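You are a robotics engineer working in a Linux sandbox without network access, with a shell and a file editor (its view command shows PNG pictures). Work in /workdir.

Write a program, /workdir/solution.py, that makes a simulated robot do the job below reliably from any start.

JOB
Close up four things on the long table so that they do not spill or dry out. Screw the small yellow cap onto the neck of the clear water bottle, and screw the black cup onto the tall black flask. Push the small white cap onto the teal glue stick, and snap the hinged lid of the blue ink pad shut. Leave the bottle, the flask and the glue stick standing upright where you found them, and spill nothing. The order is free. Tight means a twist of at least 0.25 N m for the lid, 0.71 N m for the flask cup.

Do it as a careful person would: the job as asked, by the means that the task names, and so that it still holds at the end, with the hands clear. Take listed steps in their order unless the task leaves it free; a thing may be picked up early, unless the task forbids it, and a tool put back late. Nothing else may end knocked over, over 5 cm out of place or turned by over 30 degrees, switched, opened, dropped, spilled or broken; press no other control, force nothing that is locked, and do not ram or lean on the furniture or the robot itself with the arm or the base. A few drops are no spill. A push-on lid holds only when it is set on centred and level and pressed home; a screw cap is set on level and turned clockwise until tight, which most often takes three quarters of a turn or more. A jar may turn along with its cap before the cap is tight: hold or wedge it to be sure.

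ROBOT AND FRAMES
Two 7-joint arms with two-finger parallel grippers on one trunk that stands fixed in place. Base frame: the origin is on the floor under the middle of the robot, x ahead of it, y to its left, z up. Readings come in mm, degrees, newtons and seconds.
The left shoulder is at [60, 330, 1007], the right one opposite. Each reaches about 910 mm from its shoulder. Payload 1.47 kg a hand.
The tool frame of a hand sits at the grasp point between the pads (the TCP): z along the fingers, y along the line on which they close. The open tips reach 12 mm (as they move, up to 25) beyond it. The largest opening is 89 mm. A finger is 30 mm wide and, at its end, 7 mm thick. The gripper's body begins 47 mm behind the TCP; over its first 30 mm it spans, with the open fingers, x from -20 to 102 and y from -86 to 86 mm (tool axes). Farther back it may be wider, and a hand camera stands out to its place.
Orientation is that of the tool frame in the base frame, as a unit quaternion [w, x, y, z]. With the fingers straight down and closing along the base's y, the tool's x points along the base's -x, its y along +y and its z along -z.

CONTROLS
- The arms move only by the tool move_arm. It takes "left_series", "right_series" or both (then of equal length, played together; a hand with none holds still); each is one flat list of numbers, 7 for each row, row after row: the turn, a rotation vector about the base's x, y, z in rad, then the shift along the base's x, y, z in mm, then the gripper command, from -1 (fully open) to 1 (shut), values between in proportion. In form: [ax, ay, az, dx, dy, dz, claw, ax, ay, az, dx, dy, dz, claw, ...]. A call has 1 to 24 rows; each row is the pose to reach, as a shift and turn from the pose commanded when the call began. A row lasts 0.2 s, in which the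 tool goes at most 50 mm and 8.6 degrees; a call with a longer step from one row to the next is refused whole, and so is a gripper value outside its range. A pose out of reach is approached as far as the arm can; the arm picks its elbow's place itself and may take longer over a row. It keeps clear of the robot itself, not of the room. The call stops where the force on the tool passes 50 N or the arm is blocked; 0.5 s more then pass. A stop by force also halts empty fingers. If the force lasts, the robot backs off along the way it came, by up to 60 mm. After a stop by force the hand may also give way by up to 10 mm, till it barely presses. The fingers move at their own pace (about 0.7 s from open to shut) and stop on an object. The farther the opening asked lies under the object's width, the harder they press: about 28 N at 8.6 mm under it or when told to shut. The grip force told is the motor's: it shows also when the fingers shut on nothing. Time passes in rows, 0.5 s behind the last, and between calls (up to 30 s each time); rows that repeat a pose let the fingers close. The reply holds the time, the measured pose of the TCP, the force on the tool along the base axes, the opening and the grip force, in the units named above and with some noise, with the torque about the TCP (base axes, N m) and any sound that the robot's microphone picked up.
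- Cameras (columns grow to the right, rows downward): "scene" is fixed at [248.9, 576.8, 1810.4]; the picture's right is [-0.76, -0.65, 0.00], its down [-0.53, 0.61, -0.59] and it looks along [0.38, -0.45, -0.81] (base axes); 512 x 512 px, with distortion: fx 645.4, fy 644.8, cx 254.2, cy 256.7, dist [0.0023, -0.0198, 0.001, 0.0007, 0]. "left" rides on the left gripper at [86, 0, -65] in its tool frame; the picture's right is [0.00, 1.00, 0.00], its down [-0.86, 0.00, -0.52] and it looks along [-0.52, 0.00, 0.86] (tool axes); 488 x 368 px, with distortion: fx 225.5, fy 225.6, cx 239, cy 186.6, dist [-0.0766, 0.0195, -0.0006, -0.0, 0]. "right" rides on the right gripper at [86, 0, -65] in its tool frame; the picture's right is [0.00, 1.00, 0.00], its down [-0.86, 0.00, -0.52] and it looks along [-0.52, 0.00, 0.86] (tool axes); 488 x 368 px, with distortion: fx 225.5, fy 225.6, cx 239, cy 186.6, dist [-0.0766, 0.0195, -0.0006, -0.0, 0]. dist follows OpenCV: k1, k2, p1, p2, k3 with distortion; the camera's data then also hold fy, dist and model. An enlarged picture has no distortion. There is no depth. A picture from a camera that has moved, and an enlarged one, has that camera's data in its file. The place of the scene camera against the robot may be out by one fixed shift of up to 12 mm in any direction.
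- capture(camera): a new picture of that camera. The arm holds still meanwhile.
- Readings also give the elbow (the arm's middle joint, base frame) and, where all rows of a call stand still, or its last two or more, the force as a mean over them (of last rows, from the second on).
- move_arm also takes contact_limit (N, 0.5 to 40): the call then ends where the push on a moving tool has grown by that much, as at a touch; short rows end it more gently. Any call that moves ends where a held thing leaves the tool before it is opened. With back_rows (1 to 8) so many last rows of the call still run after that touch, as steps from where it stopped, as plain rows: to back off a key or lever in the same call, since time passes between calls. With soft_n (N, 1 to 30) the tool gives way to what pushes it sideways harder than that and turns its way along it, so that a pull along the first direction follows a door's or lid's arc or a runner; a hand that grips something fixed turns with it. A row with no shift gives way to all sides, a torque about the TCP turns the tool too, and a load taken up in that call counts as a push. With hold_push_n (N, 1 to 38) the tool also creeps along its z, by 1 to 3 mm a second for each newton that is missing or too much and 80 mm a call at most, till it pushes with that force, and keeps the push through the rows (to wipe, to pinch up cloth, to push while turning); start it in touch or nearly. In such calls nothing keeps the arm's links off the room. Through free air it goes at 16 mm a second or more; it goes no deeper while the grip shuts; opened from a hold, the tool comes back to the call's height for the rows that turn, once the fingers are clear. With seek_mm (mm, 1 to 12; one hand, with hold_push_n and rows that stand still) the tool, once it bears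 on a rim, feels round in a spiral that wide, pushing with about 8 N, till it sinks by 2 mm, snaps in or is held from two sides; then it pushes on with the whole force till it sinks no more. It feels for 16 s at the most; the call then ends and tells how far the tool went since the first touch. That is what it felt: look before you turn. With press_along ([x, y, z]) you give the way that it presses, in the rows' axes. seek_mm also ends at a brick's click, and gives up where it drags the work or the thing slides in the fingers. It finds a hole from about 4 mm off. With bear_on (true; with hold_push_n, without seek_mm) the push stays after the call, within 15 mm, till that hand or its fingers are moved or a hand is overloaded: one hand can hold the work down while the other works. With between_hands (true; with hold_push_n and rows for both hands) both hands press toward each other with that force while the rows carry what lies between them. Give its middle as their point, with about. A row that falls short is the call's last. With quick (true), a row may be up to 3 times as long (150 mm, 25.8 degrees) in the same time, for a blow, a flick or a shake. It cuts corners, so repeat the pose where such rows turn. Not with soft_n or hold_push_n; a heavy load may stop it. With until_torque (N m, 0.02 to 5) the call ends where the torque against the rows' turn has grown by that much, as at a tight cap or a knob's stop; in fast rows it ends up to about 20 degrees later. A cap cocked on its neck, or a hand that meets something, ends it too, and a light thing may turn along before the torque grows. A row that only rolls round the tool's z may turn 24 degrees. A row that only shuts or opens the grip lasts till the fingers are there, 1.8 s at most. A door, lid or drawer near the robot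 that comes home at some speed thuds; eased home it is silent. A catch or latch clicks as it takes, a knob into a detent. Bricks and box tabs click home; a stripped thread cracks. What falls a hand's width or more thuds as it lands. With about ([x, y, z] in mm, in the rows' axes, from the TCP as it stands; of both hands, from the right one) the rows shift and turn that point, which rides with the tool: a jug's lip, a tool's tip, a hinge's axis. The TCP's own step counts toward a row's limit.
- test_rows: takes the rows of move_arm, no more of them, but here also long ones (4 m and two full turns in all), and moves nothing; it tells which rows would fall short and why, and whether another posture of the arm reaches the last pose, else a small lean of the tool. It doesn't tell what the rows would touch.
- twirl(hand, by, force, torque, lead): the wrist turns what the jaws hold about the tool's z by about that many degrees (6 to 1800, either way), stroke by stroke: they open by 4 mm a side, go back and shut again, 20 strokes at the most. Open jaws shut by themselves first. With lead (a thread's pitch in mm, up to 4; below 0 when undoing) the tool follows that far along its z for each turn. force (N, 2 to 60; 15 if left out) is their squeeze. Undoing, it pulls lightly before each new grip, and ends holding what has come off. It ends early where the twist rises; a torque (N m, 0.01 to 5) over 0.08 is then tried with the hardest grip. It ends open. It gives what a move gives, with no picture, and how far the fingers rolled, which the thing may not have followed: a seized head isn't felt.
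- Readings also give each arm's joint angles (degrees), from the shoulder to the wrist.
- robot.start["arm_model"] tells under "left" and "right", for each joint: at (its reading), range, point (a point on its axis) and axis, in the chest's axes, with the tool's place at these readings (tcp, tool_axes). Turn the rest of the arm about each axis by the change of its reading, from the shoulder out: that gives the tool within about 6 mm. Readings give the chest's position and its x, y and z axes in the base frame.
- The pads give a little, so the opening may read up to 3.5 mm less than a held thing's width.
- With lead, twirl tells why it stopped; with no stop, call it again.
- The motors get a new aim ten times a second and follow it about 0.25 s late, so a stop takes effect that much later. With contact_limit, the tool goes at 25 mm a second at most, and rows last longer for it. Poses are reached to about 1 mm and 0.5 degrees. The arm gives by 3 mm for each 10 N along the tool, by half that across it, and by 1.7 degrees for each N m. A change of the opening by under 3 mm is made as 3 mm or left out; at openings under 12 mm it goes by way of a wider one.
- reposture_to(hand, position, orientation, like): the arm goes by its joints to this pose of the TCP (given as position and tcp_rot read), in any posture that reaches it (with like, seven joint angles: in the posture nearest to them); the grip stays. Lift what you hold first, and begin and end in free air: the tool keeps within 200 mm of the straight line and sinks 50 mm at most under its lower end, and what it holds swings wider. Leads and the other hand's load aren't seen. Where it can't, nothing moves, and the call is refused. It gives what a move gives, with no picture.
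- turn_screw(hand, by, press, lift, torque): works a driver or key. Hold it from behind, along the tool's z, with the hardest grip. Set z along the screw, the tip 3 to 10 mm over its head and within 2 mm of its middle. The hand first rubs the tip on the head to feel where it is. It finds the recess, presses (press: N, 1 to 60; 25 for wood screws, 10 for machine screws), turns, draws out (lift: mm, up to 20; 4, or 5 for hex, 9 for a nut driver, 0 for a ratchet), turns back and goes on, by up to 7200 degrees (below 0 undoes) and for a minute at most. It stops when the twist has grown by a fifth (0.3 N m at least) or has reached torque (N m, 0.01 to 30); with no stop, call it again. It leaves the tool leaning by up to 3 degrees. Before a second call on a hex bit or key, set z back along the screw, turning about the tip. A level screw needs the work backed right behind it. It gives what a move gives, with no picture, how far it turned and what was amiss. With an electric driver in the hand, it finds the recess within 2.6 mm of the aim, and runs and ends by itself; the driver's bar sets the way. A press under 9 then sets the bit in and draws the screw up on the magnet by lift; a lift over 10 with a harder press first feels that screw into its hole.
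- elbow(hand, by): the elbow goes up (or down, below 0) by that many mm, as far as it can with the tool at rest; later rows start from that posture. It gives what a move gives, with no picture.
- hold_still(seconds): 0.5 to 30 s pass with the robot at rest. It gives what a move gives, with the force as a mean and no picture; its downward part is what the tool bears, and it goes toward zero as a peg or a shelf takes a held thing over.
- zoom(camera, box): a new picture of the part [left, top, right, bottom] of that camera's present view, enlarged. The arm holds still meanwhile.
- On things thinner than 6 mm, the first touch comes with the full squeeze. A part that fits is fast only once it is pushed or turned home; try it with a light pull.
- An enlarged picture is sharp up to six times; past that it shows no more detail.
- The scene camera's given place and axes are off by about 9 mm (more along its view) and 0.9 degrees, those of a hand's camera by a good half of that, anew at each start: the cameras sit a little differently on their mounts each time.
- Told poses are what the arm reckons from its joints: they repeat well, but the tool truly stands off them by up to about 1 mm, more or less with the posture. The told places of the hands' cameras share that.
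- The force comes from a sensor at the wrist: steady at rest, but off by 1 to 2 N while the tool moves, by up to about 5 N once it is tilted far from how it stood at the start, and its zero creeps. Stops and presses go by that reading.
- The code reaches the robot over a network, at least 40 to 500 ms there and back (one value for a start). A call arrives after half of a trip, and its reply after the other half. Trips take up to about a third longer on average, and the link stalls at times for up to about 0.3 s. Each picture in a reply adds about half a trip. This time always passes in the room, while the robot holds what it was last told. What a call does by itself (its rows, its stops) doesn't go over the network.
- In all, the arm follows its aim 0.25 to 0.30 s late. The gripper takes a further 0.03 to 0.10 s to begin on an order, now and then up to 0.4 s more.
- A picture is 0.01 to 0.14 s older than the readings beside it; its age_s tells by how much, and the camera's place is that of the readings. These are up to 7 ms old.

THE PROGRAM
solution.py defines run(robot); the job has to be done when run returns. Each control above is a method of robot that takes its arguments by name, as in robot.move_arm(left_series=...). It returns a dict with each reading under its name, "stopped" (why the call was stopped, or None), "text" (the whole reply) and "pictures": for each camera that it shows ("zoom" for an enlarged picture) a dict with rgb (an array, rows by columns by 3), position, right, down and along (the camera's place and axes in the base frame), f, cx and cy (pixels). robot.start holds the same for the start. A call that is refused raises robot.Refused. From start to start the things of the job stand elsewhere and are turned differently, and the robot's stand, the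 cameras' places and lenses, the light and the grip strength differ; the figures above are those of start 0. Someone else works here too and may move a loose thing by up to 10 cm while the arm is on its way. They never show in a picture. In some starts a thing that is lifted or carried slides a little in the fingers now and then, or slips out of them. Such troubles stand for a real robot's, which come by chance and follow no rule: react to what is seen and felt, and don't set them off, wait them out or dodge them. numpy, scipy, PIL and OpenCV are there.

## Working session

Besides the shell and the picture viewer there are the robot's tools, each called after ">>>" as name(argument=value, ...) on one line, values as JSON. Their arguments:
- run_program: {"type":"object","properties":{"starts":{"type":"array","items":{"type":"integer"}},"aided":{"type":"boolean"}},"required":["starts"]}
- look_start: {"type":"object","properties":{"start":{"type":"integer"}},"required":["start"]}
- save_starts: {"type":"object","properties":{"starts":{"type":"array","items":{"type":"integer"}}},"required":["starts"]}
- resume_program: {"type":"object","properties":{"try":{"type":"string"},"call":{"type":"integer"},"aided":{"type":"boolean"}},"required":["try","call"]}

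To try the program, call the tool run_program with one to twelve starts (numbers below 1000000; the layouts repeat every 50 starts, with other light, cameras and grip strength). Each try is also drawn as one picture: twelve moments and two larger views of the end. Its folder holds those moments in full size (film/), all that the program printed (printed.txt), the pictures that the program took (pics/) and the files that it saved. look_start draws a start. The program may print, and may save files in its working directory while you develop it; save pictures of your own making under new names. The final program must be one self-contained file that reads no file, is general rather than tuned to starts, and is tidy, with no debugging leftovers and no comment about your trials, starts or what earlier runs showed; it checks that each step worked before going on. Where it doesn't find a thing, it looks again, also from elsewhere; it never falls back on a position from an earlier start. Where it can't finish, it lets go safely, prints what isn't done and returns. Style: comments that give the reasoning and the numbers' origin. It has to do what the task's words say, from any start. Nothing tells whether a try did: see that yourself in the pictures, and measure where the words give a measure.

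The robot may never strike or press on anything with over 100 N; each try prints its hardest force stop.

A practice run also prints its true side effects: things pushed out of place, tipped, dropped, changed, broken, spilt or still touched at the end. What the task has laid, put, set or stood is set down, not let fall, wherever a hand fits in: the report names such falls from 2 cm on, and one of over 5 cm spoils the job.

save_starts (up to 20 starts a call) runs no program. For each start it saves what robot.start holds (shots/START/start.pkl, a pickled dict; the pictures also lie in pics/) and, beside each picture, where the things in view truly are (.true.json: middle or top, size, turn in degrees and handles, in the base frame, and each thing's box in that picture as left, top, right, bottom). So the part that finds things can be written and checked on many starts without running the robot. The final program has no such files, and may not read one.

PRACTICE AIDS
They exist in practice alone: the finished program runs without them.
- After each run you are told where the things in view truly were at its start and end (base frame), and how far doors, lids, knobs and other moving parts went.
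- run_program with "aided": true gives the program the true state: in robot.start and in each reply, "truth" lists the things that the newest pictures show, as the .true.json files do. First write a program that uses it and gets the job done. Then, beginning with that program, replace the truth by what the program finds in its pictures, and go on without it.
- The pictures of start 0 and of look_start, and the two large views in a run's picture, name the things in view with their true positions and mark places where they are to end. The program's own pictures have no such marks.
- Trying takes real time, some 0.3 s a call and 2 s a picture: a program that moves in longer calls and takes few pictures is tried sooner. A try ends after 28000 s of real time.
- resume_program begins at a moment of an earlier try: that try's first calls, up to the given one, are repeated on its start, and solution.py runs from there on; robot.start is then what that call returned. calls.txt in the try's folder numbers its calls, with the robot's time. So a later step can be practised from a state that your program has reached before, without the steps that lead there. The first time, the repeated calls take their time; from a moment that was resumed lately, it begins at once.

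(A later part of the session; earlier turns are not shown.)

```bash
cd /workdir; for d in runs/022_*; do echo == $d; grep -E "Trouble|tight with|All four|Not done" $d/printed.txt | cut -c1-200; done; cat runs/022_start41/printed.txt | cut -c1-220 | head -150
```

```text
== runs/022_start11
The yellow cap is on the water bottle, tight with 0.43 N m.
The black cup is on the flask, tight with 0.99 N m.
All four are closed and in their places.
== runs/022_start23
The yellow cap is on the water bottle, tight with 0.39 N m.
The black cup is on the flask, tight with 0.95 N m.
All four are closed and in their places.
== runs/022_start27
The yellow cap is on the water bottle, tight with 0.41 N m.
The black cup is on the flask, tight with 0.96 N m.
All four are closed and in their places.
== runs/022_start37
The yellow cap is on the water bottle, tight with 0.39 N m.
The black cup is on the flask, tight with 0.97 N m.
All four are closed and in their places.
== runs/022_start41
The yellow cap is on the water bottle, tight with 0.43 N m.
The black cup is on the flask, tight with 0.95 N m.
All four are closed and in their places.
== runs/022_start43
The yellow cap is on the water bottle, tight with 0.38 N m.
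The black cup is on the flask, tight with 1.01 N m.
All four are closed and in their places.
== runs/022_start45
The yellow cap is on the water bottle, tight with 0.44 N m.
The black cup is on the flask, tight with 0.96 N m.
All four are closed and in their places.
== runs/022_start8
The yellow cap is on the water bottle, tight with 0.39 N m.
The black cup is on the flask, tight with 0.92 N m.
All four are closed and in their places.
cal left [7.5, -8.2, -5.2] [ 0.36  0.05 -0.38] 0.55
cal right [-4.0, 10.4, 3.5] [ 0.47 -0.44 -0.07] 0.59
#8 t22 survey pad 0.60[674, -58] bottle 0.26(1) flask 0.39(4) glue 0.68(4) yellow 0.81[652, 422] cup 0.46[630, -314] white 0.62[630, 162]
STEP pad close_pad cost 15 r[-6.1, 18.0, 0.0] n12
  #13 r locate pad q0.50 moved[-3.5, -2.2, -0.2] err[0.5, -0.2] sag[0.3, 0.2, -0.2]
  #22 move_arm stopped=stopped in row 10 (right hand): the force on the tool changed by as much as was asked; the commanded pose now lies on the row's line, as far along as  heard=thud
  #22 touch True at[640.6, -58.5, 763.0] F[0.2, -0.4, 0.8]
  #29 press 762.9077815540066 at[641.3, -58.3, 763.0] F[1.1, 0.1, 2.5]
  #31 r locate shut pad q0.81 moved[2.0, 1.0, 0.1] err[0.4, -0.1] sag[0.4, 0.3, -0.6]
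#37 t81 survey pad 0.69(2) bottle 0.14(1) flask 0.33(3) glue 0.38(4) yellow 0.49[652, 420] cup 0.38(2) white 0.60(2)
STEP bottle shift cost 194 l[-25.7, 20.0, 0.0] n8
  #42 l locate bottle top q0.69 moved[1.8, -0.1, 0.0] err[0.8, 0.9] sag[1.2, 0.7, -0.5]
  #45 grip bottle gap 27.3 f27.6 F[-0.4, -0.4, 0.0]
  #49 touch True at[620.5, 60.2, 930.1] F[-0.1, -0.1, -2.5]
#56 t130 survey pad 0.44(2) bottle 0.39(2) flask 0.40(3) glue 0.37(2) yellow 0.50(2) cup 0.38(2) white 0.35(2)
STEP bottle close_screw cost 124 r[49.9, 75.0, 180.0] l[8.8, 0.0, 0.0] l[-105.7, 0.0, 0.0] l[-25.7, 0.0, 0.0] n0
  #61 r locate bottle side q0.40 moved[-0.9, -0.8, 0.0] err[-0.7, 0.6] sag[-0.1, 0.5, -0.1]
  #64 grip bottle gap 63.2 f28.1 F[1.3, -0.3, -0.7]
  #69 l locate yellow q0.80 moved[-0.9, -0.9, 0.0] err[1.1, 1.1] sag[1.0, 0.7, -1.1]
  #72 grip yellow gap 31.2 f27.6 F[-0.2, -0.2, 0.1]
  #79 l locate bottle top q0.71 moved[0.7, -0.5, 0.0] err[0.8, 1.0] sag[0.9, 0.6, -1.1]
  #80 in_hand yellow q0.65 foot[-0.1, 0.0, 26.3] d[-0.2, 0.0, 0.6, -0.0] ([0.8, 0.3, 20.4], 0)
  #84 touch True at[621.4, 60.2, 959.4] F[-0.1, -0.2, 0.7]
  #97 touch True at[620.1, 59.8, 953.0] F[-0.4, 0.1, 0.6]
  #107 grip yellow gap 31.2 f27.9 F[-0.1, -0.3, 0.1]
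  #108 stroke 120->120 push5 z952.0 T0.02 F[-0.9, -0.1, 5.3] j7 41
  #109 stroke 120->120 push5 z950.8 T0.00 F[-1.2, -0.3, 5.2] j7 -73
  #110 stroke 85->10 push5 z950.8 T-0.17 F[0.2, -0.3, 1.4] j7 -82
  #111 stroke 8->8 push5 z950.6 T0.26 F[-0.2, -0.1, 5.0] j7 -89
  #112 stroke 5->5 push5 z950.5 T0.31 F[-0.7, -0.4, 5.6] j7 -94
  #113 stroke 3->3 push5 z950.4 T0.32 F[-0.2, -0.2, 4.3] j7 -96
  #114 stroke 3->2 push10 z950.0 T0.37 F[-1.1, 0.0, 9.5] j7 -99
  #115 stroke 2->2 push10 z950.0 T0.37 F[-1.8, -0.1, 10.6] j7 -101
  #116 stroke 2->2 push15 z949.8 T0.42 F[-3.4, 1.3, 14.0] j7 -102
The yellow cap is on the water bottle, tight with 0.43 N m.
#129 t276 survey pad 0.42(1) bottle 0.49(3) flask 0.41(2) glue 0.36(3) cup 0.40(2) white 0.34(2)
STEP bottle shift cost 10 l[-21.1, 20.0, 0.0] n10
  #134 l locate capped bottle top q0.76 moved[-0.5, 0.4, 0.0] err[1.3, 1.4] sag[1.2, 0.6, -0.9]
  #138 grip bottle gap 31.2 f28.2 F[-0.2, -0.4, 0.3]
  #144 touch True at[646.1, 528.0, 935.2] F[-0.5, 0.2, -1.6]
#151 t330 survey pad 0.69(2) bottle 0.19(1) flask 0.40(2) glue 0.37(3) cup 0.39(2) white 0.61(2)
STEP flask shift cost 158 r[11.5, 20.0, 0.0] n8
  #156 r locate flask top q0.66 moved[-4.0, -0.2, 0.0] err[0.0, -0.2] sag[0.4, 0.4, -0.5]
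  #159 grip flask gap 55.6 f27.8 F[0.4, 0.2, 0.5]
  #162 touch True at[680.6, -200.3, 950.4] F[0.5, -0.3, -5.5]
#169 t368 survey pad 0.66(2) bottle 0.19(1) flask 0.34(2) glue 0.47(3) cup 0.38(2) white 0.62(2)
STEP flask close_screw cost 149 l[-25.5, 75.0, 180.0] r[41.6, 32.0, 0.0] r[11.8, 32.0, 0.0] r[11.8, 0.0, 0.0] n0
  #174 l locate flask side q0.55 moved[0.1, 2.9, 0.0] err[0.3, 1.5] sag[0.8, 0.7, -0.9]
  #178 grip flask gap 74.1 f28.4 F[-0.6, -0.3, 0.4]
  #183 r locate cup q0.47 moved[-0.1, -2.9, 0.0] err[-0.1, 0.1] sag[-0.1, 0.4, 0.1]
  #186 grip cup gap 72.3 f27.7 F[0.6, -0.1, 0.3]
  #193 r locate flask top q0.60 moved[-1.2, -0.8, 0.0] err[0.1, 0.2] sag[0.2, 0.8, -0.1]
  #194 in_hand cup q0.46 foot[-29.0, -0.0, 46.7] d[-1.6, 0.0, -1.8, -2.8] ([-11.2, 0.6, 18.3], 0)
  #198 touch True at[684.7, -197.8, 1026.6] F[0.4, -0.4, 1.1]
   feel [[1.13, 0.13, 4.57], [0.09, 0.18, 0.01]]
  #209 touch True at[682.4, -196.6, 986.1] F[-0.4, -1.0, -0.4]
  #222 touch True at[684.6, -194.8, 1027.3] F[0.3, -0.4, 0.8]
   feel [[0.67, 0.1, 4.1], [-0.09, 0.1, 0.04]]
  #233 touch True at[683.4, -197.6, 988.8] F[-0.4, -0.6, -0.7]
  #245 r locate flask top q0.63 moved[0.4, 0.1, 0.0] err[0.5, 0.3] sag[0.1, 0.4, -0.1]
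  #246 in_hand cup q0.50 foot[-29.0, -0.0, 46.7] d[0.1, 0.0, -0.7, -0.9] ([-11.4, 0.4, 18.4], 0)
  #252 touch True at[680.2, -198.5, 977.6] F[1.2, -0.2, 0.7]
  #260 grip cup gap 73.6 f27.9 F[0.1, -0.2, 0.4]
  #261 stroke 120->120 push5 z977.5 T0.08 F[0.2, 0.6, 5.0] j7 -41
  #262 stroke 120->120 push5 z976.1 T0.08 F[1.0, 0.6, 5.0] j7 73
  #263 stroke 85->85 push5 z975.1 T0.08 F[-0.3, -0.4, 4.6] j7 153
  #264 stroke 10->9 push5 z975.0 T0.22 F[-0.3, 0.0, 4.9] j7 162
  #275 grip cup gap 73.6 f27.7 F[0.1, -0.2, 0.1]
  #276 stroke 120->4 push5 z974.9 T-0.42 F[0.1, 0.2, 0.6] j7 -151
  #277 stroke 6->4 push5 z974.9 T0.58 F[-1.0, -1.3, 4.8] j7 -147
  #278 stroke 5->4 push5 z974.9 T0.76 F[-0.6, -1.4, 3.7] j7 -143
  #279 stroke 3->2 push5 z974.9 T0.96 F[-1.1, -1.7, 5.2] j7 -141
The black cup is on the flask, tight with 0.95 N m.
#292 t612 survey pad 0.66(2) bottle 0.19(1) flask 0.35(2) glue 0.37(3) white 0.60(2)
STEP flask shift cost 16 r[11.6, 32.0, 0.0] n8
  #297 r locate capped flask top q0.65 moved[-0.3, 0.5, 0.0] err[0.2, -0.2] sag[0.1, 0.5, -0.1]
  #300 grip flask gap 73.6 f27.6 F[0.2, -0.2, 0.0]
  #303 touch True at[772.6, -184.6, 962.1] F[0.3, -0.1, -5.3]
#310 t648 survey pad 0.68(2) bottle 0.18(1) flask 0.37(4) glue 0.36(3) white 0.60(2)
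STEP flask shift cost 66 r[30.2, 45.0, 0.0] n10
  #315 r locate capped flask top q0.59 moved[-0.7, -0.4, 0.0] err[-0.1, 0.2] sag[0.1, 0.7, 0.2]
  #318 grip flask gap 73.3 f28.1 F[0.3, -0.2, 0.2]
  #324 touch True at[800.3, 100.4, 962.1] F[1.0, 0.3, -5.5]
#331 t694 survey pad 0.69(2) bottle 0.19(1) flask 0.37(2) glue 0.66(3) white 0.60(2)
STEP glue close_glue cost 62 r[40.8, 45.0, 0.0] r[18.0, 45.0, 0.0] n0
  #336 r locate white q0.71 moved[0.0, -2.1, 0.0] err[0.0, -0.1] sag[0.1, 0.4, 0.1]
  #340 grip white gap 24.7 f27.9 F[0.5, 0.0, 0.1]
  #347 r locate glue q0.74 moved[-3.0, -1.8, 0.0] err[-0.0, 0.2] sag[-0.0, 0.8, 0.1]
  #348 in_hand white q0.53 foot[-23.2, -0.0, 22.9] d[0.8, 0.0, -0.7, 0.2] ([-12.7, -0.0, 12.6], 0)
  #353 touch True at[851.5, -73.2, 821.8] F[0.5, 0.1, 0.5]
  #358 move_arm stopped=None heard=snap
  #359 press 820.6154465276544 at[852.1, -73.1, 820.6] F[0.0, 0.0, 4.6]
  #363 r locate capped glue q0.70 moved[0.5, -1.1, 0.0] err[0.5, -0.2] sag[0.2, 0.2, -0.1]
#369 t764 survey pad 0.69(2) bottle 0.19(1) flask 0.39(3) glue 0.59(3)
STEP flask shift cost 22 r[30.2, 45.0, 0.0] n10
  #374 r locate capped flask top q0.65 moved[-0.5, 1.5, 0.0] err[0.1, 0.0] sag[-0.0, 0.6, 0.7]
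  #377 grip flask gap 73.3 f27.5 F[-0.1, -0.5, 0.2]
  #383 touch True at[771.8, -185.6, 962.9] F[1.1, 0.3, -5.7]
#390 t807 survey pad 0.69(2) bottle 0.18(1) flask 0.37(4) glue 0.30(3)
All four are closed and in their places.
cpu 55
                                                                                                                                                                                                                            
```

```bash
cd /workdir; cat dev/p1_see.py dev/p2_move.py
```

```text
"""Close up the bottle, the flask, the glue stick and the ink pad."""
import itertools
from collections import namedtuple

import cv2
import numpy as np
from scipy.optimize import least_squares
from scipy.spatial import ConvexHull
from scipy.spatial.transform import Rotation

HANDS = ("left", "right")
UP = np.array([0.0, 0.0, 1.0])
TABLE = 720.0
CAMERA_AT = np.array([86.0, 0.0, -65.0])
CAMERA_AXES = np.array([[0, 1, 0], [-0.8558, 0, -0.5173], [-0.5173, 0, 0.8558]]).T
NODES = np.linspace(0, 1, 12)


def raised(parts, lift):
    return [(kind, radius, height + lift, *more) for kind, radius, height, *more in parts]


YELLOW = [("foot", 15.8, 0), ("side", 15.7, 1, 9), ("top", 12.5, 10, 3.0)]
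WHITE = [("foot", 12.5, 0), ("side", 12.5, 1, 26), ("top", 11.0, 27.2, 1.6), ("foot", 12.5, 27.6), ("foot", 11.4, 28.8)]
CUP = [("foot", 37.1, 0.3), ("side", 36.4, 3, 25), ("side", 35, 30, 26), ("top", 27.7, 59.5, 6.3)]
GLUE = [("foot", 12.5, 0), ("side", 12.5, 2, 64)]
BOTTLE = [("side", 31, 15, 40), ("side", 32.2, 63, 50), ("foot", 32, 63.3), ("foot", 32, 113)]
FLASK = [("side", 37.5, 4, 184), ("foot", 38, 189.5)]
OUTLINES = {
    "yellow": YELLOW, "white": WHITE, "cup": CUP,
    "glue": GLUE + [("top", 8, 88, 0), ("foot", 8, 81.8), ("side", 8, 82, 6)],
    "bottle": BOTTLE + [("top", 15.9, 200, 0), ("foot", 15.6, 197)],
    "flask": FLASK + [("foot", 38, 1), ("side", 27.4, 204, 44), ("top", 25.5, 252.1, 1.9), ("top", 22.6, 253, 0), ("foot", 22.6, 253)],
    "capped glue": GLUE + raised(WHITE, 68),
    "capped bottle": BOTTLE + raised(YELLOW[2:], 203.3) + [("foot", 15.6, 197)],
    "capped flask": FLASK + [("foot", 38, 1)] + raised(CUP[1:], 199.2),
    "bottle side": BOTTLE + [("foot", 15.9, 197.7), ("foot", 15.9, 201.4)],
    "flask side": FLASK,
    "bottle top": [("top", 15.9, 200, 0), ("foot", 15.6, 197)],
    "flask top": [("top", 22.6, 253, 0), ("foot", 22.6, 253), ("top", 25, 254.8, 0), ("foot", 25, 255),
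                  ("top", 25.5, 252.1, 1.9)],
    "capped bottle top": raised(YELLOW[1:], 203.3) + [("foot", 15.6, 197)],
    "capped flask top": raised(CUP, 199.2),
}
COLOURS = {
    "yellow": [("yellow", 0, 13), ("yellow", 8, 13)],
    "white": [("white", 0, 29), ("white", 6, 29)],
    "cup": [("dark", 0, 66), ("dark", 20, 66), ("dark", -20, 66), ("dark", 36, 20), ("dark", 36, 40)],
    "glue": [("teal", 12, 15), ("teal", 12, 35), ("teal", 12, 55)],
    "bottle": [("green", 32, 65), ("green", 32, 69), ("white", 32, 100), ("yellow", 15, 199)],
    "flask": [("dark", 38, 20), ("dark", 38, 70), ("dark", 38, 120), ("dark", 38, 170), ("dark", 28, 225)],
}


def turn(vector):
    return Rotation.from_rotvec(np.radians(vector)).as_matrix()


def unit(v):
    return v / np.maximum(np.linalg.norm(v, axis=-1, keepdims=True), 1e-9)


def ramp(value, low, high):
    return np.clip((value - low) / (high - low), 0, 1)


def lines(ends):
    ends = np.array(ends, float)
    return ends[:, :1] + NODES[:, None] * (ends[:, 1:] - ends[:, :1])


def round_outline(parts, eye):
    far, bearing = np.hypot(eye[:, :1], eye[:, 1:2]), np.arctan2(eye[:, 1:2], eye[:, :1])
    curves = []
    for kind, radius, height, *more in parts:
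        graze = np.arccos(np.minimum(radius / far, 1))
        for sign in (1, -1):
            if kind == "side":
                angle, r, h = graze, radius, height + NODES * more[0] * (graze > 0.4)
            elif kind == "foot":
                angle, r, h = graze * NODES, radius, height
            else:
                angle = graze + (np.pi - graze) * NODES
                slope = np.arctan2(radius - far * np.cos(angle), eye[:, 2:] - height)
                r, h = radius + more[0] * np.cos(slope), height + more[0] * np.sin(slope)
            angle = bearing + sign * angle + 0 * NODES
            curves.append(np.stack([r * np.cos(angle), r * np.sin(angle), h + 0 * angle], -1))
    return np.stack(curves, 1)


class View:
    def __init__(self, picture, mount):
        self.picture, self.mount = picture, mount
        told = np.array([picture["right"], picture["down"], picture["along"]]).T
        self.tool = Rotation.from_matrix(told @ CAMERA_AXES.T).as_matrix()
        self.tcp = picture["position"] - self.tool @ CAMERA_AT
        self.eye = self.tcp + self.tool @ mount[0]
        self.axes = self.tool @ mount[1]
        self.maps = {}

    def pixels(self, points):
        p = self.picture
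        local = ((points - self.eye) @ self.axes).astype(np.float32)
        depth = np.maximum(local[..., 2], 20)
        x, y = local[..., 0] / depth, local[..., 1] / depth
        if "dist" in p:
            k1, k2, p1, p2, k3 = map(float, p["dist"])
            r = x * x + y * y
            s = 1 + r * (k1 + r * (k2 + r * k3))
            x, y = (x * s + 2 * p1 * x * y + p2 * (r + 2 * x * x),
                    y * s + 2 * p2 * x * y + p1 * (r + 2 * y * y))
        return np.stack([p["cx"] + p["f"] * x, p["cy"] + p.get("fy", p["f"]) * y], -1)

    def read(self, image, pixels):
        flat = np.clip(pixels, -9, 9999).astype(np.float32).reshape(len(pixels), -1, 2)
        return cv2.remap(image, flat, None, cv2.INTER_LINEAR).reshape(pixels.shape[:-1] + image.shape[2:])

    def colour(self, name):
        if name not in self.maps:
            rgb = cv2.GaussianBlur(self.picture["rgb"].astype(np.float32), (0, 0), 0.7)
            r, g, b = np.moveaxis(rgb / (rgb.sum(2, keepdims=True) + 15), 2, 0)
            light = rgb.mean(2) / np.median(rgb)
            self.maps.update(
                yellow=ramp(g - b, 0.06, 0.16) * ramp(r - g, 0.16, 0.1),
                teal=ramp(g - r, 0.08, 0.18) * ramp(abs(g - b), 0.14, 0.08),
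                blue=ramp(b - g, 0.06, 0.13),
                green=ramp(g - r, 0.03, 0.1) * ramp(g - b, 0, 0.04),
                white=ramp(light, 1.3, 2.0) * ramp(abs(r - b), 0.12, 0.07),
                dark=np.maximum(ramp(light, 0.7, 0.45), ramp(light, 1.5, 1.0) * ramp(b - r, -0.03, 0.01))
                * ramp(b - g, 0.12, 0.07))
        return self.maps[name]

    def edges(self, weights, blur):
        if (weights, blur) not in self.maps:
            lab = cv2.cvtColor(self.picture["rgb"].astype(np.float32) / 255, cv2.COLOR_RGB2Lab)
            lab = cv2.GaussianBlur(lab * np.float32(weights), (0, 0), blur)
            gx, gy = (cv2.Scharr(lab, -1, *order, scale=blur / 32) for order in ((1, 0), (0, 1)))
            tensor = np.dstack([(gx * gx).sum(2), (gx * gy).sum(2), (gy * gy).sum(2)])
            size = 2 * int(2 * blur + 1) + 1
            strongest = cv2.dilate(np.sqrt(tensor[..., 0] + tensor[..., 2]), np.ones((size, size)))
            self.maps[weights, blur] = tensor / (strongest[..., None] + 0.7) ** 2
        return self.maps[weights, blur]

    def match(self, curves, blur, weights=(1, 2, 2)):
        at = self.pixels(curves)
        tx, ty = np.moveaxis(np.gradient(at, axis=-2), -1, 0)
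        xx, xy, yy = np.moveaxis(self.read(self.edges(weights, blur), at), -1, 0)
        across = np.sqrt(np.maximum(xx * ty * ty - 2 * xy * tx * ty + yy * tx * tx, 0))
        along = np.sqrt(np.maximum(xx * tx * tx + 2 * xy * tx * ty + yy * ty * ty, 0))
        return (across - along).sum((1, 2)) / (np.hypot(tx, ty).sum((1, 2)) + 1e-6)


def climb(score, centre, span, samples=3000):
    random = np.random.default_rng(0)
    span = np.array(span, float)
    trials = centre + span * random.uniform(-1, 1, (samples, len(span)))
    for stage in range(11):
        values = score(trials, 2.0 if stage < 3 else 0.9)
        best = trials[np.argsort(-values)[:20 if stage < 3 else 6]]
        steps = span * 0.08 * 0.68 ** stage * random.normal(size=(300, len(span)))
        trials = np.vstack([best, best[random.integers(len(best), size=300)] + steps])
    return best[0], values.max()


FINGER = [((16, 50.5, -28), (16, 50.5, 5)), ((16, 46, 7.45), (16, 49.7, 7.45)),
          ((-11, 44.4, 9.7), (9, 44.4, 9.7)), ((-15.7, 44.4, -24), (-15.7, 44.4, 5))]
FINGERS = lines(np.concatenate([FINGER, np.multiply(FINGER, (1, -1, 1))])) + (1.7, 0, 0)


def fit_fingers(pictures, mount, span):
    views = [View(p, mount) for p in pictures]

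    def score(trials, blur):
        points = (FINGERS - mount[0] - trials[:, None, None, :3]) @ turn(trials[:, 3:] * UP)[:, None] + mount[0]
        return np.mean([v.match(v.tcp + points @ v.tool.T, blur) for v in views], 0)

    best, quality = climb(score, np.zeros(4), span, 20000)
    return (mount[0] + best[:3], turn(best[3] * UP) @ mount[1]), quality


def fit_floor(pictures, mount):
    sift = cv2.SIFT_create(1500, contrastThreshold=0.02)
    found = [sift.detectAndCompute(cv2.normalize(cv2.cvtColor(p["rgb"], cv2.COLOR_RGB2GRAY), None, 0, 255,
                                                 cv2.NORM_MINMAX), None) for p in pictures]
    if min(len(keys) for keys, _ in found) < 20:
        return mount
    pairs = [(a.queryIdx, a.trainIdx) for a, b in cv2.BFMatcher().knnMatch(found[0][1], found[1][1], k=2)
             if a.distance < 0.8 * b.distance]
    if len(pairs) < 20:
        return mount
    rays = []
    for p, (keys, _), chosen in zip(pictures, found, zip(*pairs)):
        lens = np.array([[p["f"], 0, p["cx"]], [0, p["fy"], p["cy"]], [0, 0, 1]])
        pixels = np.array([[keys[i].pt] for i in chosen]) - 0.25
        rays.append(np.c_[cv2.undistortPoints(pixels, lens, np.array(p["dist"], float))[:, 0], np.ones(len(chosen))])

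    def misses(lean):
        spots = []
        for p, ray in zip(pictures, rays):
            view = View(p, (mount[0], turn([*lean, 0]) @ mount[1]))
            ray = ray @ view.axes.T
            spots.append(view.eye[:2] - ray[:, :2] * view.eye[2] / np.minimum(ray[:, 2:], -0.1))
        return spots[0] - spots[1]

    on_floor = np.linalg.norm(misses([0, 0]), axis=1) < 45
    if on_floor.sum() < 20:
        return mount
    best = least_squares(lambda lean: misses(lean)[on_floor].ravel(), [0.0, 0.0], loss="cauchy", f_scale=2.5)
    return mount[0], turn([*best.x, 0]) @ mount[1]


PAD_BASE = [((-36, -55, 0), (-36, 55, 0)), ((-36, -55, 9), (34, -55, 9)), ((-36, 55, 9), (34, 55, 9))]
PAD_OUTLINES = {
    "pad": lines(PAD_BASE + [((38, -55, 14), (48, -55, 80)), ((38, 55, 14), (48, 55, 80)),
                             ((49, -53, 82), (49, 53, 82))]),
    "shut pad": lines([((-36, -53, 12), (-36, 53, 12)), ((36, -53, 17), (36, 53, 17)),
                       ((-34, -55, 15), (34, -55, 15)), ((-34, 55, 15), (34, 55, 15))]),
}


def on_table(place, height=0.0):
    place = np.asarray(place, float)
    return np.concatenate([place[..., :2], np.full(place.shape[:-1] + (1,), TABLE + height)], -1)


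def likeness(shape, places, view):
    feet = on_table(places)
    toward = unit((view.eye - feet) * (1, 1, 0))
    if shape in PAD_OUTLINES:
        spots = [("blue", feet + (x, y, 12)) for x in (-22, 22) for y in (-40, 40)]
    else:
        spots = [(colour, feet + r * toward + h * UP) for colour, r, h in COLOURS[shape.split()[-1]]]
    return np.mean([view.read(view.colour(colour), view.pixels(p)) for colour, p in spots], 0)


def outline(shape, places, eye):
    feet = on_table(places)
    if shape in PAD_OUTLINES:
        curves = PAD_OUTLINES[shape] @ turn(-places[:, 2:] * UP)[:, None]
    else:
        curves = round_outline(OUTLINES[shape], eye - feet)
    return feet[:, None, None] + curves


def search(shape, views, taken, last):
    def colours(places):
        return np.array([likeness(shape, places, v) for v in views])

    def each(places, blur=1.2):
        edges = np.array([v.match(outline(shape, places, v.eye), blur) for v in views])
        return edges * (0.2 + 0.8 * colours(places))

    grid = np.moveaxis(np.mgrid[200:960:6.0, -620:720:6.0, 0:1][..., 0], 0, -1)
    tint = colours(grid.reshape(-1, 3)).sum(0).reshape(grid.shape[:2])
    tint -= 0.7 * cv2.blur(tint, (25, 25))
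    for place, radius in taken:
        tint[np.linalg.norm(grid[..., :2] - place[:2], axis=-1) < radius] = -np.inf
    grid = grid.reshape(-1, 3)[np.argsort(-tint.ravel())[:3000 if "cup" in shape or "flask" in shape else 800]]
    scores = each(grid).sum(0)
    if last is not None:
        away = np.linalg.norm(grid[:, :2] - last[:2], axis=1)
        scores *= 1 + 0.25 * (away < 12) + 0.25 * (away < 120)
    near = grid[scores.argmax()] + np.mgrid[-6:7:2, -6:7:2, 0:1].reshape(3, -1).T
    scores = each(near)
    best = scores.sum(0).argmax()
    return near[best], np.sort(scores[:, best])[-2:].mean()


class Trouble(Exception):
    """A step did not go as it should."""


OPEN = 88.7
HIGH = 1090.0


def orientation(pose):
    angles = np.asarray(pose, float)[..., 3:] * (1, -1, 1)
    return Rotation.from_euler("ZYZ", angles, degrees=True).as_matrix() * (1, -1, -1)


def shifted(pose, shift):
    return pose + np.r_[shift, 0, 0, 0]


def turned(pose, yaw):
    return pose + (0, 0, 0, yaw, 0, 0)


def backed(pose, distance):
    return shifted(pose, -distance * orientation(pose)[:, 2])


def between(a, b, step, turn_step):
    count = max(np.linalg.norm((b - a)[:3]) / step, np.abs((b - a)[3:]).sum() / turn_step)
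    return np.linspace(a, b, int(count) + 2)[1:]


def fingertip(gap):
    return np.sqrt(55 ** 2 - (gap / 2 - 8.9) ** 2) - 30


def hand_balls(gap):
    tip, side = fingertip(gap), gap / 2
    half = [(x, side + 3.5, tip - z, 5) for x in (-11, 0, 11) for z in (4, 14, 24, 34)]
    half += [(0, side + 13, tip - 46, 17), (0, side + 26, tip - 62, 17), (0, side / 2 + 30, -75, 19),
             (0, 20, -67, 20), (0, 18, -110, 39)]
    middle = [(0, 0, -150, 48), (0, 0, -195, 48), (0, 0, -245, 55), (-50, 0, -105, 30),
              (86, 0, -65, 23), (55, 0, -95, 22)]
    return np.concatenate([half, np.multiply(half, (1, -1, 1, 1)), middle])


def place_balls(balls, poses):
    centres = poses[:, None, :3] + balls[:, :3] @ np.swapaxes(orientation(poses), 1, 2)
    return np.c_[centres.reshape(-1, 3), np.tile(balls[:, 3], len(poses))]


def room(balls, posts):
    x, y, radius, low, high = posts.T
    beside = np.hypot(balls[:, :1] - x, balls[:, 1:2] - y) - radius
    over = np.maximum(balls[:, 2:3] - high, low - balls[:, 2:3])
    return (np.hypot(np.maximum(beside, 0), np.maximum(over, 0)) - balls[:, 3:]).min()


def clearance(chain, balls, posts):
    poses = np.concatenate([chain[:1]] + [between(a, b, 12, 12) for a, b in zip(chain, chain[1:])])
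    return room(place_balls(balls, poses), posts)


class Arm:
    def __init__(self, robot, hand):
        self.robot, self.hand = robot, hand
        self.side = 1 if hand == "left" else -1
        model = robot.start["arm_model"][hand]
        chest, axes = np.array(robot.start["chest position"]), np.array(robot.start["chest axes"])
        self.zero, self.limits = np.array(model["at"]), np.array(model["range"])
        self.pivots, self.hinges = chest + model["point"] @ axes, unit(model["axis"] @ axes)
        self.tool = chest + model["tcp"] @ axes, (model["tool_axes"] @ axes).T
        self.shoulder = self.pivots[0]
        self.mount = CAMERA_AT, CAMERA_AXES
        self.sag, self.claw, self.load, self.parked = np.zeros(3), -1.0, None, False
        self.read(robot.start)
        self.angles = np.array([np.degrees(np.arctan2(self.axes[1, 0], self.axes[0, 0])), 0, 0])

    def forward(self, joints):
        spin, shift, pivots, hinges = np.eye(3), np.zeros(3), [], []
        for step, pivot, hinge in zip(turn(self.hinges * (joints - self.zero)[:, None]), self.pivots, self.hinges):
            pivots.append(spin @ pivot + shift)
            hinges.append(spin @ hinge)
            shift, spin = shift + spin @ (pivot - step @ pivot), spin @ step
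        return spin @ self.tool[0] + shift, spin @ self.tool[1], np.array(pivots), np.array(hinges)

    def inverse(self, pose, joints):
        goal = orientation(pose)
        for _ in range(50):
            tcp, axes, pivots, hinges = self.forward(joints)
            error = np.r_[(pose[:3] - tcp) / 300, Rotation.from_matrix(goal @ axes.T).as_rotvec()]
            size = np.linalg.norm(error)
            if size < 2e-3:
                return joints
            jacobian = np.r_[np.cross(hinges, tcp - pivots).T / 300, hinges.T]
            step = jacobian.T @ np.linalg.solve(jacobian @ jacobian.T + 0.003 * np.eye(6), error * min(1, 0.4 / size))
            joints = np.clip(joints + np.degrees(step), self.limits[:, 0] + 8, self.limits[:, 1] - 8)
        return None

    def bearing(self, point):
        return np.degrees(np.arctan2(point[1] - self.shoulder[1], point[0] - self.shoulder[0]))

    def stretch(self, pose):
        along = orientation(pose)[:, 2]
        reach = pose[:3] - 247 * along - self.shoulder
        return np.hypot(reach @ along, np.linalg.norm(np.cross(reach, along)) - 76)

    def above(self, pose, level=HIGH):
        pose = np.r_[pose[:2], max(pose[2], level), pose[3:]]
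        inward = unit((self.shoulder - pose[:3]) * (1, 1, 0))
        for _ in range(30):
            if self.stretch(pose) < 625:
                break
            pose = shifted(pose, 10 * inward)
        return pose

    def postures(self, chain):
        swing = -self.side * self.bearing(chain[0])
        wrists = [(0, 60, 0)] if abs(chain[0][5]) < 135 else [(150 * s, 35, 0) for s in (-self.side, self.side)]
        for wrist in wrists:
            found = [np.array([swing, 10, 0, 100, *wrist], float)]
            for pose in chain:
                found.append(self.inverse(pose, found[-1]))
                if found[-1] is None:
                    break
            else:
                return found[1:]
        return None

    def forearm(self, joints):
        _, _, pivots, hinges = self.forward(joints)
        back = hinges[4] * np.sign(hinges[4] @ (pivots[3] - pivots[4]))
        straight = [[*(pivots[4] + d * back), 52] for d in range(0, 341, 56)]
        bent = [[*(pivots[4] + d * back + self.side * aside * hinges[5]), 44] for d, aside in ((0, 62), (50, 62), (100, 42))]
        return np.array(straight + bent)

    def read(self, reply):
        def get(key):
            return np.array(reply[f"{self.hand}_{key}"], float)

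        self.reply = reply
        self.at = get("position") + self.sag
        self.axes = Rotation.from_quat(np.roll(get("tcp_rot"), -1)).as_matrix()
        self.force, self.torque = get("wrist_force"), get("wrist_torque")
        self.gap, self.joints = get("finger_gap"), get("joint angles")

    @property
    def pose(self):
        return np.r_[self.at, self.angles]

    @property
    def eye(self):
        return self.at + self.axes @ self.mount[0]

    def series(self, rows):
        return {f"{self.hand}_series": [float(v) for row in rows for v in (*row, self.claw)]}

    def rows(self, poses):
        spins = Rotation.from_matrix(orientation(poses) @ self.axes.T).as_rotvec()
        return list(np.c_[spins, poses[:, :3] - self.at])

    def play(self, rows, **options):
        lead = int(np.degrees(np.linalg.norm(rows[0][:3])) / 8)
        rows = list(np.linspace(np.zeros(6), rows[0], lead + 2)[1:-1]) + rows + rows[-1:] * 2
        self.read(self.robot.move_arm(**self.series(rows), **options))
        return self.reply["stopped"]

    def follow(self, poses, **options):
        for first in range(0, len(poses), 20):
            part = poses[first:first + 20]
            passed = np.concatenate([between(a, b, 1e9, 0.25) for a, b in zip([self.pose, *part], part)])
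            stopped = self.play(self.rows(part), **options)
            self.angles = passed[(orientation(passed) * self.axes).sum((1, 2)).argmax(), 3:]
            if stopped:
                return stopped
        return None

    def move(self, goal, step=35, **options):
        return self.follow(between(self.pose, goal, step, 6.5), **options)

    def go(self, goal, step=35, within=3.0, **options):
        for _ in range(3):
            stopped = self.move(goal, step, **options)
            if stopped:
                raise Trouble(stopped)
            miss = np.linalg.norm(self.at - goal[:3]) + np.abs(self.angles - goal[3:]).sum() / 2
            if miss < within:
                break
        if miss > within + 3:
            raise Trouble(f"the {self.hand} arm fell short by {miss:.0f} mm")

    def check(self, chain):
        poses = np.concatenate([between(a, b, 1e9, 90) for a, b in zip([self.pose, *chain], chain)])
        text = self.robot.test_rows(**self.series(self.rows(poses[:24])))["text"]
        if "fall short" in text:
            raise Trouble(text)

    def swing(self, pose, joints):
        self.read(self.robot.reposture_to(
            hand=self.hand, position=pose[:3].tolist(), like=joints.tolist(),
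            orientation=np.roll(Rotation.from_matrix(orientation(pose)).as_quat(), 1).tolist()))
        if self.reply["stopped"] or np.linalg.norm(self.at - pose[:3]) > 10:
            raise Trouble(f"the {self.hand} arm did not get there: {self.reply['stopped']}")
        self.angles = pose[3:].copy()

    def grip(self, gap):
        self.claw = float(np.clip(1 - 2 * gap / OPEN, -1, 1))
        self.play([np.zeros(6)])

    def nudge(self, shift):
        return self.play([np.r_[0, 0, 0, shift]])

    def feel(self):
        readings = []
        for _ in range(3):
            self.read(self.robot.hold_still(seconds=0.5))
            readings.append([self.force, self.torque])
        return np.mean(readings, 0)

    def view(self, points=None):
        if points is None:
            picture = self.robot.capture(camera=self.hand)["pictures"][self.hand]
        else:
            wide = self.robot.start["pictures"][self.hand]
            now = dict(wide, position=self.at + self.axes @ CAMERA_AT,
                       **dict(zip(("right", "down", "along"), (self.axes @ CAMERA_AXES).T)))
            pixels = View(now, self.mount).pixels(points.reshape(-1, 3))
            size = np.array(wide["rgb"].shape[1::-1])
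            half = size * np.clip((np.ptp(pixels, axis=0) / size).max(), 1 / 6, 1) / 2
            middle = np.clip((pixels.min(0) + pixels.max(0)) / 2, half, size - half)
            box = [int(round(v)) for v in (*(middle - half), *(middle + half))]
            picture = self.robot.zoom(camera=self.hand, box=box)["pictures"]["zoom"]
        view = View(picture, self.mount)
        self.sag, self.at = self.sag + view.tcp - self.at, view.tcp
        return view

    def calibrate(self):
        pictures = [self.robot.start["pictures"][self.hand]]
        self.go(turned(self.pose, -70 * self.side * np.sign(self.joints[6])))
        pictures.append(self.view().picture)
        rough, _ = fit_fingers(pictures, self.mount, [15, 12, 18, 1.5])
        self.mount, quality = fit_fingers(pictures, fit_floor(pictures, rough), [3, 3, 3, 0.5])
        if quality < 0.3:
            raise Trouble(f"the {self.hand} camera does not show its fingers")
        return [View(p, self.mount) for p in pictures]
```

```bash
cd /workdir; cat dev/p3_job.py dev/tail.py dev/build.sh
```

```text
Grip = namedtuple("Grip", "height width opening tilts")
GRIPS = {
    "yellow": Grip(26.8, 31.5, 55, (0, 18)),
    "white": Grip(33, 24.5, 48, (0, 20, 32, 45)),
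    "cup": Grip(55, 72.5, OPEN, (0, 18, 32)),
    "bottle": Grip(210, 28, 56, (20, 32, 45)),
    "capped bottle": Grip(215, 31.5, 58, (20, 32, 45)),
    "flask": Grip(230, 55.5, 82, (20, 32, 45)),
    "capped flask": Grip(242, 72.5, OPEN, (20, 32, 45)),
}
BULK = {
    "yellow": [(16, 13)], "white": [(12.5, 29)], "cup": [(37, 66)], "glue": [(12.5, 97)],
    "bottle": [(32, 160), (19, 217)], "flask": [(38, 265)],
}
Cap = namedtuple("Cap", "name rim seated home step tight aim stiffness")
CAPS = {
    "bottle": Cap("yellow", 213, 206, 203.3, 1.3, 0.25, 0.38, 0.015),
    "flask": Cap("cup", 255, 203, 199.2, 1.8, 0.71, 0.92, 0.05),
    "glue": Cap("white", 88, 69, 68, 1.0, None, None, None),
}
FOUND = {"pad": 0.2, "bottle": 0.12, "flask": 0.15, "glue": 0.2, "yellow": 0.25, "white": 0.25, "cup": 0.18}
HOLD_HEIGHT, HOLD_TILT = 120, 75
HOLD_WIDTH = {"bottle": 61.5, "flask": 74.1}
Plan = namedtuple("Plan", "cost arm chain joints")
Fetch = namedtuple("Fetch", "cost pick put")
Screw = namedtuple("Screw", "cost hold fetch twist")


def grip_height(shape, tilt):
    grip, tilt = GRIPS[shape], np.radians(tilt)
    return max(grip.height, fingertip(grip.width) * np.cos(tilt) + 16 * np.sin(tilt) + 2)


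def outward(pose):
    return np.array([np.cos(np.radians(pose[3])), np.sin(np.radians(pose[3])), 0])


def as_posts(balls):
    return np.c_[balls[:, :2], balls[:, 3], balls[:, 2] - balls[:, 3], balls[:, 2] + balls[:, 3]]


def cheapest(plans):
    return min(filter(None, plans), key=lambda plan: plan.cost, default=None)


def spread(spots, costs, count, apart):
    for _ in range(count):
        if len(spots):
            best = spots[costs.argmin()]
            rest = np.linalg.norm(spots - best, axis=1) >= apart
            spots, costs = spots[rest], costs[rest]
            yield best


class Planner:
    def __init__(self, arms):
        self.arms, self.place, self.found = arms, {}, {}
        self.capped, self.shut, self.failed = set(), set(), []

    def shape(self, name):
        if name == "pad":
            return "shut pad" if name in self.capped else name
        return "capped " + name if name in self.capped else name

    def posts(self, *skip, **moved):
        posts = [(0, 0, 1, 0, 1)]
        for name, place in {**self.place, **moved}.items():
            if name in skip:
                continue
            if name != "pad":
                posts += [(*place[:2], radius, TABLE, TABLE + height) for radius, height in BULK[name]]
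                continue
            parts = [(x, y, 22, 19) for x in (-18, 18) for y in (-38, -13, 13, 38)]
            if "pad" not in self.capped:
                parts += [(47, y, 13, 85) for y in np.linspace(-46, 46, 7)]
            posts += [(*(place[:2] + turn(place[2] * UP)[:2, :2] @ (x, y)), radius, TABLE, TABLE + height)
                      for x, y, radius, height in parts]
        return np.array(posts, float)

    def choose(self, options, balls, posts, need=5):
        ranked = []
        for cost, arm, chain in options:
            stretch = max(arm.stretch(pose) for pose in chain)
            space = clearance(np.array(chain), balls, posts) if stretch < 638 else 0
            if space > need:
                cost += 3 * max(0, 30 - space) + max(0, arm.stretch(chain[len(chain) // 2]) - 590)
                cost += 60 * sum(np.abs(pose - chain[0]).max() < 8 for pose in self.failed)
                ranked.append(Plan(cost, arm, chain, None))
        for plan in sorted(ranked, key=lambda plan: plan.cost)[:12]:
            joints = plan.arm.postures(plan.chain)
            if joints and room(np.concatenate([plan.arm.forearm(q) for q in joints]), posts) > 15:
                return plan._replace(joints=joints)
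        return None

    def stances(self, arm, point, tilts, swerves=(0, 20, 40, 60, 80, 100), roll=0):
        for tilt, swerve in itertools.product(tilts, {s * a for a in swerves for s in (1, -1)}):
            yield 0.5 * tilt + 0.2 * abs(swerve), np.r_[point, arm.bearing(point) + swerve, tilt, roll]

    def pick(self, arm, name, tilt, posts):
        point = on_table(self.place[name], grip_height(name, tilt))
        options = [(cost, arm, [arm.above(backed(pose, 70)), backed(pose, 70), pose])
                   for cost, pose in self.stances(arm, point, [tilt])]
        return self.choose(options, hand_balls(GRIPS[name].opening), posts)

    def put(self, arm, vessel, place, tilt, posts):
        cap, options = CAPS[vessel], []
        for cost, seat in self.stances(arm, on_table(place, cap.home + grip_height(cap.name, tilt)), [tilt]):
            over = shifted(seat, (cap.rim - cap.home + 15) * UP)
            look = shifted(over, 20 * UP - 62 * outward(over))
            options.append((cost, arm, [arm.above(look), look, over, seat, backed(seat, 70)]))
        return self.choose(options, hand_balls(GRIPS[cap.name].opening), posts)

    def fetch(self, arms, vessel, place, posts):
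        cap, plans = CAPS[vessel].name, []
        for arm, tilt in itertools.product(arms, GRIPS[cap].tilts):
            if plans and 1.0 * tilt > min(plan.cost for plan in plans):
                continue
            put = self.put(arm, vessel, place, tilt, np.r_[self.posts(cap, vessel), posts])
            pick = put and self.pick(arm, cap, tilt, np.r_[self.posts(cap, **{vessel: place}), posts])
            if pick:
                plans.append(Fetch(pick.cost + put.cost, pick, put))
        return cheapest(plans)

    def push_on(self):
        return self.fetch(self.arms, "glue", self.place["glue"], np.zeros((0, 5)))

    def screw_on(self, vessel, place):
        cap = CAPS[vessel]
        top, holder = sorted(self.arms, key=lambda arm: np.linalg.norm(arm.shoulder[:2] - self.found[cap.name][:2]))
        seat = np.r_[on_table(place, cap.home + GRIPS[cap.name].height), top.bearing(place), 0, 0]
        if top.stretch(backed(seat, 70)) > 630:
            return None
        options = []
        for cost, pose in self.stances(holder, on_table(place, HOLD_HEIGHT), [HOLD_TILT], (0, 15, 30, 45), 180):
            pose = shifted(pose, -3 * outward(pose))
            options.append((cost, holder, [holder.above(backed(pose, 110), HIGH + 30), backed(pose, 110), pose]))
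        hold = self.choose(options, hand_balls(OPEN), self.posts(vessel), need=8)
        if not hold:
            return None
        held_by = as_posts(np.r_[place_balls(hand_balls(OPEN), hold.chain[-1][None]), holder.forearm(hold.joints[-1])])
        chain = [top.above(backed(seat, 70)), backed(seat, 70), seat, turned(seat, 150), seat, turned(seat, -150)]
        twist = self.choose([(0, top, chain)], hand_balls(OPEN), np.r_[self.posts(cap.name, vessel), held_by])
        if not twist or vessel in self.capped:
            return twist and Screw(hold.cost + twist.cost, hold, None, twist)
        fetch = self.fetch([top], vessel, place, held_by)
        return fetch and Screw(hold.cost + fetch.cost + twist.cost, hold, fetch, twist)

    def inside(self, points, margin):
        corners = np.array([p[:2] for p in self.found.values()])
        sides = ConvexHull(corners, qhull_options="QJ").equations
        return (points @ sides[:, :2].T + sides[:, 2]).max(-1) < margin

    def low_path(self, name, goal, lift):
        start, radius = self.place[name][:2], BULK[name][0][0]
        posts = self.posts(name)
        posts = posts[(posts[:, 4] > TABLE + lift - 12) | (posts[:, 3] == 0)]
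        random = np.random.default_rng(0)
        bends = np.array([start, goal[:2]]) + random.normal(size=(1500, 2, 2)) * random.uniform(0, 150, (1500, 1, 1))
        bends[0] = np.linspace(start, goal[:2], 4)[1:3]
        paths = np.concatenate([np.tile(start, (1500, 1, 1)), bends, np.tile(goal[:2], (1500, 1, 1))], 1)
        steps = np.diff(paths, axis=1)
        points = (paths[:, :-1, None] + steps[:, :, None] * np.linspace(0, 1, 16)[:, None]).reshape(1500, -1, 2)
        gaps = np.linalg.norm(points[:, :, None] - posts[:, :2], axis=-1) - posts[:, 2] - radius
        spare = (gaps - np.minimum(np.minimum(gaps[0, 0], gaps[0, -1]) - 1, 14)).min((1, 2))
        costs = np.linalg.norm(steps, axis=-1).sum(1) + 6 * np.maximum(0, 35 - gaps.min(2)).mean(1)
        costs[(spare < 0) | ~self.inside(points, 25).all(1)] = np.inf
        if np.isinf(costs.min()):
            return None
        return paths[costs.argmin()] if costs.argmin() else paths[0, ::3]

    def carry(self, name, goal):
        shape = self.shape(name)
        grip = GRIPS[shape]
        for lift in (15, 45, 105):
            path = self.low_path(name, goal, lift)
            if path is None:
                continue
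            options = []
            for arm in self.arms:
                farthest = max(path, key=lambda p: np.linalg.norm(p - arm.shoulder[:2]))
                for cost, pose in self.stances(arm, on_table(farthest), grip.tilts, (0, 20, 40, 60)):
                    way = [np.r_[on_table(point, grip_height(shape, pose[4])), pose[3:]] for point in path]
                    start, end = backed(way[0], 70), backed(way[-1], 70)
                    options.append((cost + 2 * (lift - 15), arm, [arm.above(start), start, way[0],
                                    *(shifted(p, lift * UP) for p in way), way[-1], end, arm.above(end)]))
            plan = self.choose(options, hand_balls(grip.opening), self.posts(name))
            if plan:
                return plan
        return None

    def free_spots(self, name):
        spots = np.mgrid[200:900:20.0, -500:600:20.0].reshape(2, -1).T
        spots = spots[self.inside(spots, 10)]
        posts = self.posts(name)
        gaps = (np.linalg.norm(spots[:, None] - posts[:, :2], axis=-1) - posts[:, 2]).min(1) - BULK[name][0][0]
        return np.c_[spots, np.zeros(len(spots))][gaps > 25], gaps[gaps > 25]

    def bring_near(self, vessel):
        spots, gaps = self.free_spots(vessel)
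        reach = np.max([np.linalg.norm(spots[:, :2] - arm.shoulder[:2], axis=1) for arm in self.arms], 0)
        costs = 0.3 * np.linalg.norm(spots - self.place[vessel], axis=1) + np.abs(reach - 600) - np.minimum(gaps, 80)
        found = []
        for spot in spread(spots, costs, 40, 30):
            work = self.screw_on(vessel, spot)
            plan = work and self.carry(vessel, spot)
            if plan:
                found.append(plan._replace(cost=plan.cost + work.cost))
            if len(found) == 3:
                break
        return cheapest(found)

    def sweep(self, arm, aside, angles):
        place = self.place["pad"]
        back = turn(place[2] * UP)[:, 0]
        pose = np.r_[on_table(place) + aside * np.cross(UP, back), angles]
        axes = orientation(pose)
        half, drop = np.abs(np.array([back, UP]) @ axes[:, :2]) @ (16, 7)
        corners = [(65 + 22 * np.tan(np.radians(pose[4])), 60), (42, 66), (21, 64), (5, 57), (-8, 46), (-30, 36)]
        way = [shifted(pose, (x + half) * back + (z + drop) * UP - fingertip(0) * axes[:, 2]) for x, z in corners]
        look, press = backed(way[0], 100), shifted(way[-1], -18 * UP - (half - 7) * back)
        return [arm.above(look), look, backed(way[0], 45), *way, shifted(press, 12 * UP), press, backed(press, 100)]

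    def snap(self):
        options = [(cost + 0.5 * abs(aside) + 0.1 * abs(roll), arm, self.sweep(arm, aside, pose[3:]))
                   for arm, aside, roll in itertools.product(self.arms, (0, -22, 22, -42, 42), (0, 90, -90))
                   for cost, pose in self.stances(arm, on_table(self.place["pad"]), (0, 18, 32), (0, 30), roll)]
        return self.choose(options, hand_balls(0), self.posts("pad"))


# ---- development only ----
import pickle, time, traceback
LOG = []
TN = {'water bottle': 'bottle', 'vacuum flask': 'flask', 'glue stick': 'glue', 'ink pad': 'pad', 'glue stick cap': 'white', 'lid': 'yellow'}
TRUE = {}
def note(reply):
    for t in reply.get('truth', []) or []:
        n = TN.get(t['name'], 'cup' if 'cup' in t['name'] else t['name'])
        TRUE[n] = t
class Spy:
    def __init__(s, r): s.r, s.start, s.Refused, s.n, s.t = r, r.start, r.Refused, 0, 0; note(r.start)
    def __getattr__(s, k):
        def f(**kw):
            s.n += 1; rep = getattr(s.r, k)(**kw); note(rep); s.t = rep.get('time', s.t)
            if rep.get('stopped') and 'as much as was asked' not in rep['stopped'] and 'amount asked' not in rep['stopped'] or rep.get('heard'):
                print(f"  #{s.n} {k} stopped={str(rep.get('stopped'))[:150]} heard={rep.get('heard')}")
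            return rep
        return f
def tr(n):
    t = TRUE.get(n)
    return np.array(t['centre'], float) if t else np.full(3, np.nan)
def r1(x): return np.round(np.asarray(x, float), 1).tolist()
_search, _climb = search, climb
LAST = {}
def search(shape, views, taken, last):
    p, q = _search(shape, views, taken, last); n = 'pad' if 'pad' in shape else shape.split()[-1]
    LAST.setdefault('s', []).append(f"{n} {q:.2f}" + (f"({np.linalg.norm(p[:2] - tr(n)[:2]):.0f})" if n in TRUE else f"{p[:2].astype(int).tolist()}"))
    if USE_TRUTH and n in TRUE: return np.r_[tr(n)[:2], 0], 1
    return p, q
def climb(*a, **k):
    b, q = _climb(*a, **k); LAST['c'] = (b, q)
    if LAST.pop('force', None) and USE_TRUTH and LAST['name'] in TRUE: return np.r_[tr(LAST['name'])[:2], 0], 1
    return b, q
def wrap(cls, name, after):
    f = getattr(cls, name)
    def g(self, *a, **k):
        try: out = f(self, *a, **k)
        except Exception as e: after(self, e, *a); raise
        after(self, out, *a); return out
    setattr(cls, name, g)
_view = Arm.view
def view(self, *a):
    v = _view(self, *a); LAST['v'] = v
    LOG.append(dict(n=self.robot.n, hand=self.hand, pic=v.picture, mount=self.mount, true=dict(TRUE), tag=LAST.pop('tag', None), sag=self.sag)); return v
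Arm.view = view
_locate = Job.locate
def locate(self, arm, name, shape, *a):
    LAST.update(force=True, name=name, tag=('locate', name, shape, self.place[name])); p0 = self.place[name]
    try: return _locate(self, arm, name, shape, *a)
    finally: b, q = LAST['c']; print(f"  #{self.robot.n} {arm.hand[0]} locate {shape} q{q:.2f} moved{r1(b - p0)} err{r1(b[:2] - tr(name)[:2])} sag{r1(arm.sag)}")
Job.locate = locate
_inh = Job.in_hand
def in_hand(self, arm, name, foot, upright):
    LAST['tag'] = ('held', name, foot, upright)
    b = _inh(self, arm, name, foot, upright); t = TRUE.get(name); q = LAST['c'][1]; b = np.r_[b[0], b[1]]
    print(f"  #{self.robot.n} in_hand {name} q{q:.2f} foot{r1(foot)} d{r1(b - np.r_[foot, 0])}", t and (r1((tr(name) - arm.at) @ arm.axes), t['tilt'])); return b[:3], b[3]
Job.in_hand = in_hand
def _s(self, out, *a): print(f"#{self.robot.n} t{self.robot.t:.0f} survey", ' '.join(LAST.pop('s', [])))
wrap(Job, 'survey', _s)
def desc(p):
    if p is None: return '-'
    if isinstance(p, Plan): return f"{p.arm.hand[0]}{r1(p.chain[2][3:])}"
    return ' '.join(desc(x) for x in p[1:])
wrap(Job, 'next_step', lambda s, o: isinstance(o, tuple) and print(f"STEP {o.name} {o.action.__name__} cost {o.cost:.0f} {desc(o.plan)} n{len(getattr(o.plan, 'chain', []))}"))
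wrap(Arm, 'calibrate', lambda s, o: print('cal', s.hand, r1(s.mount[0] - CAMERA_AT), np.degrees(Rotation.from_matrix(s.mount[1] @ CAMERA_AXES.T).as_rotvec()).round(2), round(LAST['c'][1], 2)))
wrap(Job, 'close_on', lambda s, o, arm, n, w: print(f"  #{s.robot.n} grip {n} gap {arm.gap} f{arm.reply[arm.hand + '_finger_force']} F{r1(arm.force)}"))
wrap(Job, 'touch_down', lambda s, o, arm, *a: print(f"  #{s.robot.n} touch {bool(o)} at{r1(arm.at)} F{r1(arm.force)}"))
wrap(Job, 'press', lambda s, o, arm, *a: print(f"  #{s.robot.n} press {o} at{r1(arm.at)} F{r1(arm.force)}"))
wrap(Job, 'stroke', lambda s, o, arm, d, st, push: print(f"  #{s.robot.n} stroke {d:.0f}->{o if isinstance(o, Exception) else round(o)} push{push} z{arm.at[2]:.1f} T{arm.torque[2]:.2f} F{r1(arm.force)} j7 {arm.joints[6]:.0f}"))
wrap(Arm, 'feel', lambda s, o: isinstance(o, np.ndarray) and abs(o[0,2]) > 3 and print('   feel', o.round(2).tolist()))
_run = run
def run(robot):
    t0 = time.process_time()
    try: _run(Spy(robot))
    except Exception: print(traceback.format_exc())
    print('cpu', round(time.process_time() - t0))
    pickle.dump(LOG, open('log.pkl', 'wb')); print(' ' * 3000)
cd /workdir; cat dev/p1_see.py dev/p2_move.py dev/p3_job.py dev/p4_do.py > solution.py
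if [ "$1" != final ]; then cat dev/tail.py >> solution.py; echo "USE_TRUTH = $([ "$1" = truth ] && echo True || echo False)" >> solution.py; fi
python -c "import ast;ast.parse(open('solution.py').read())"
```

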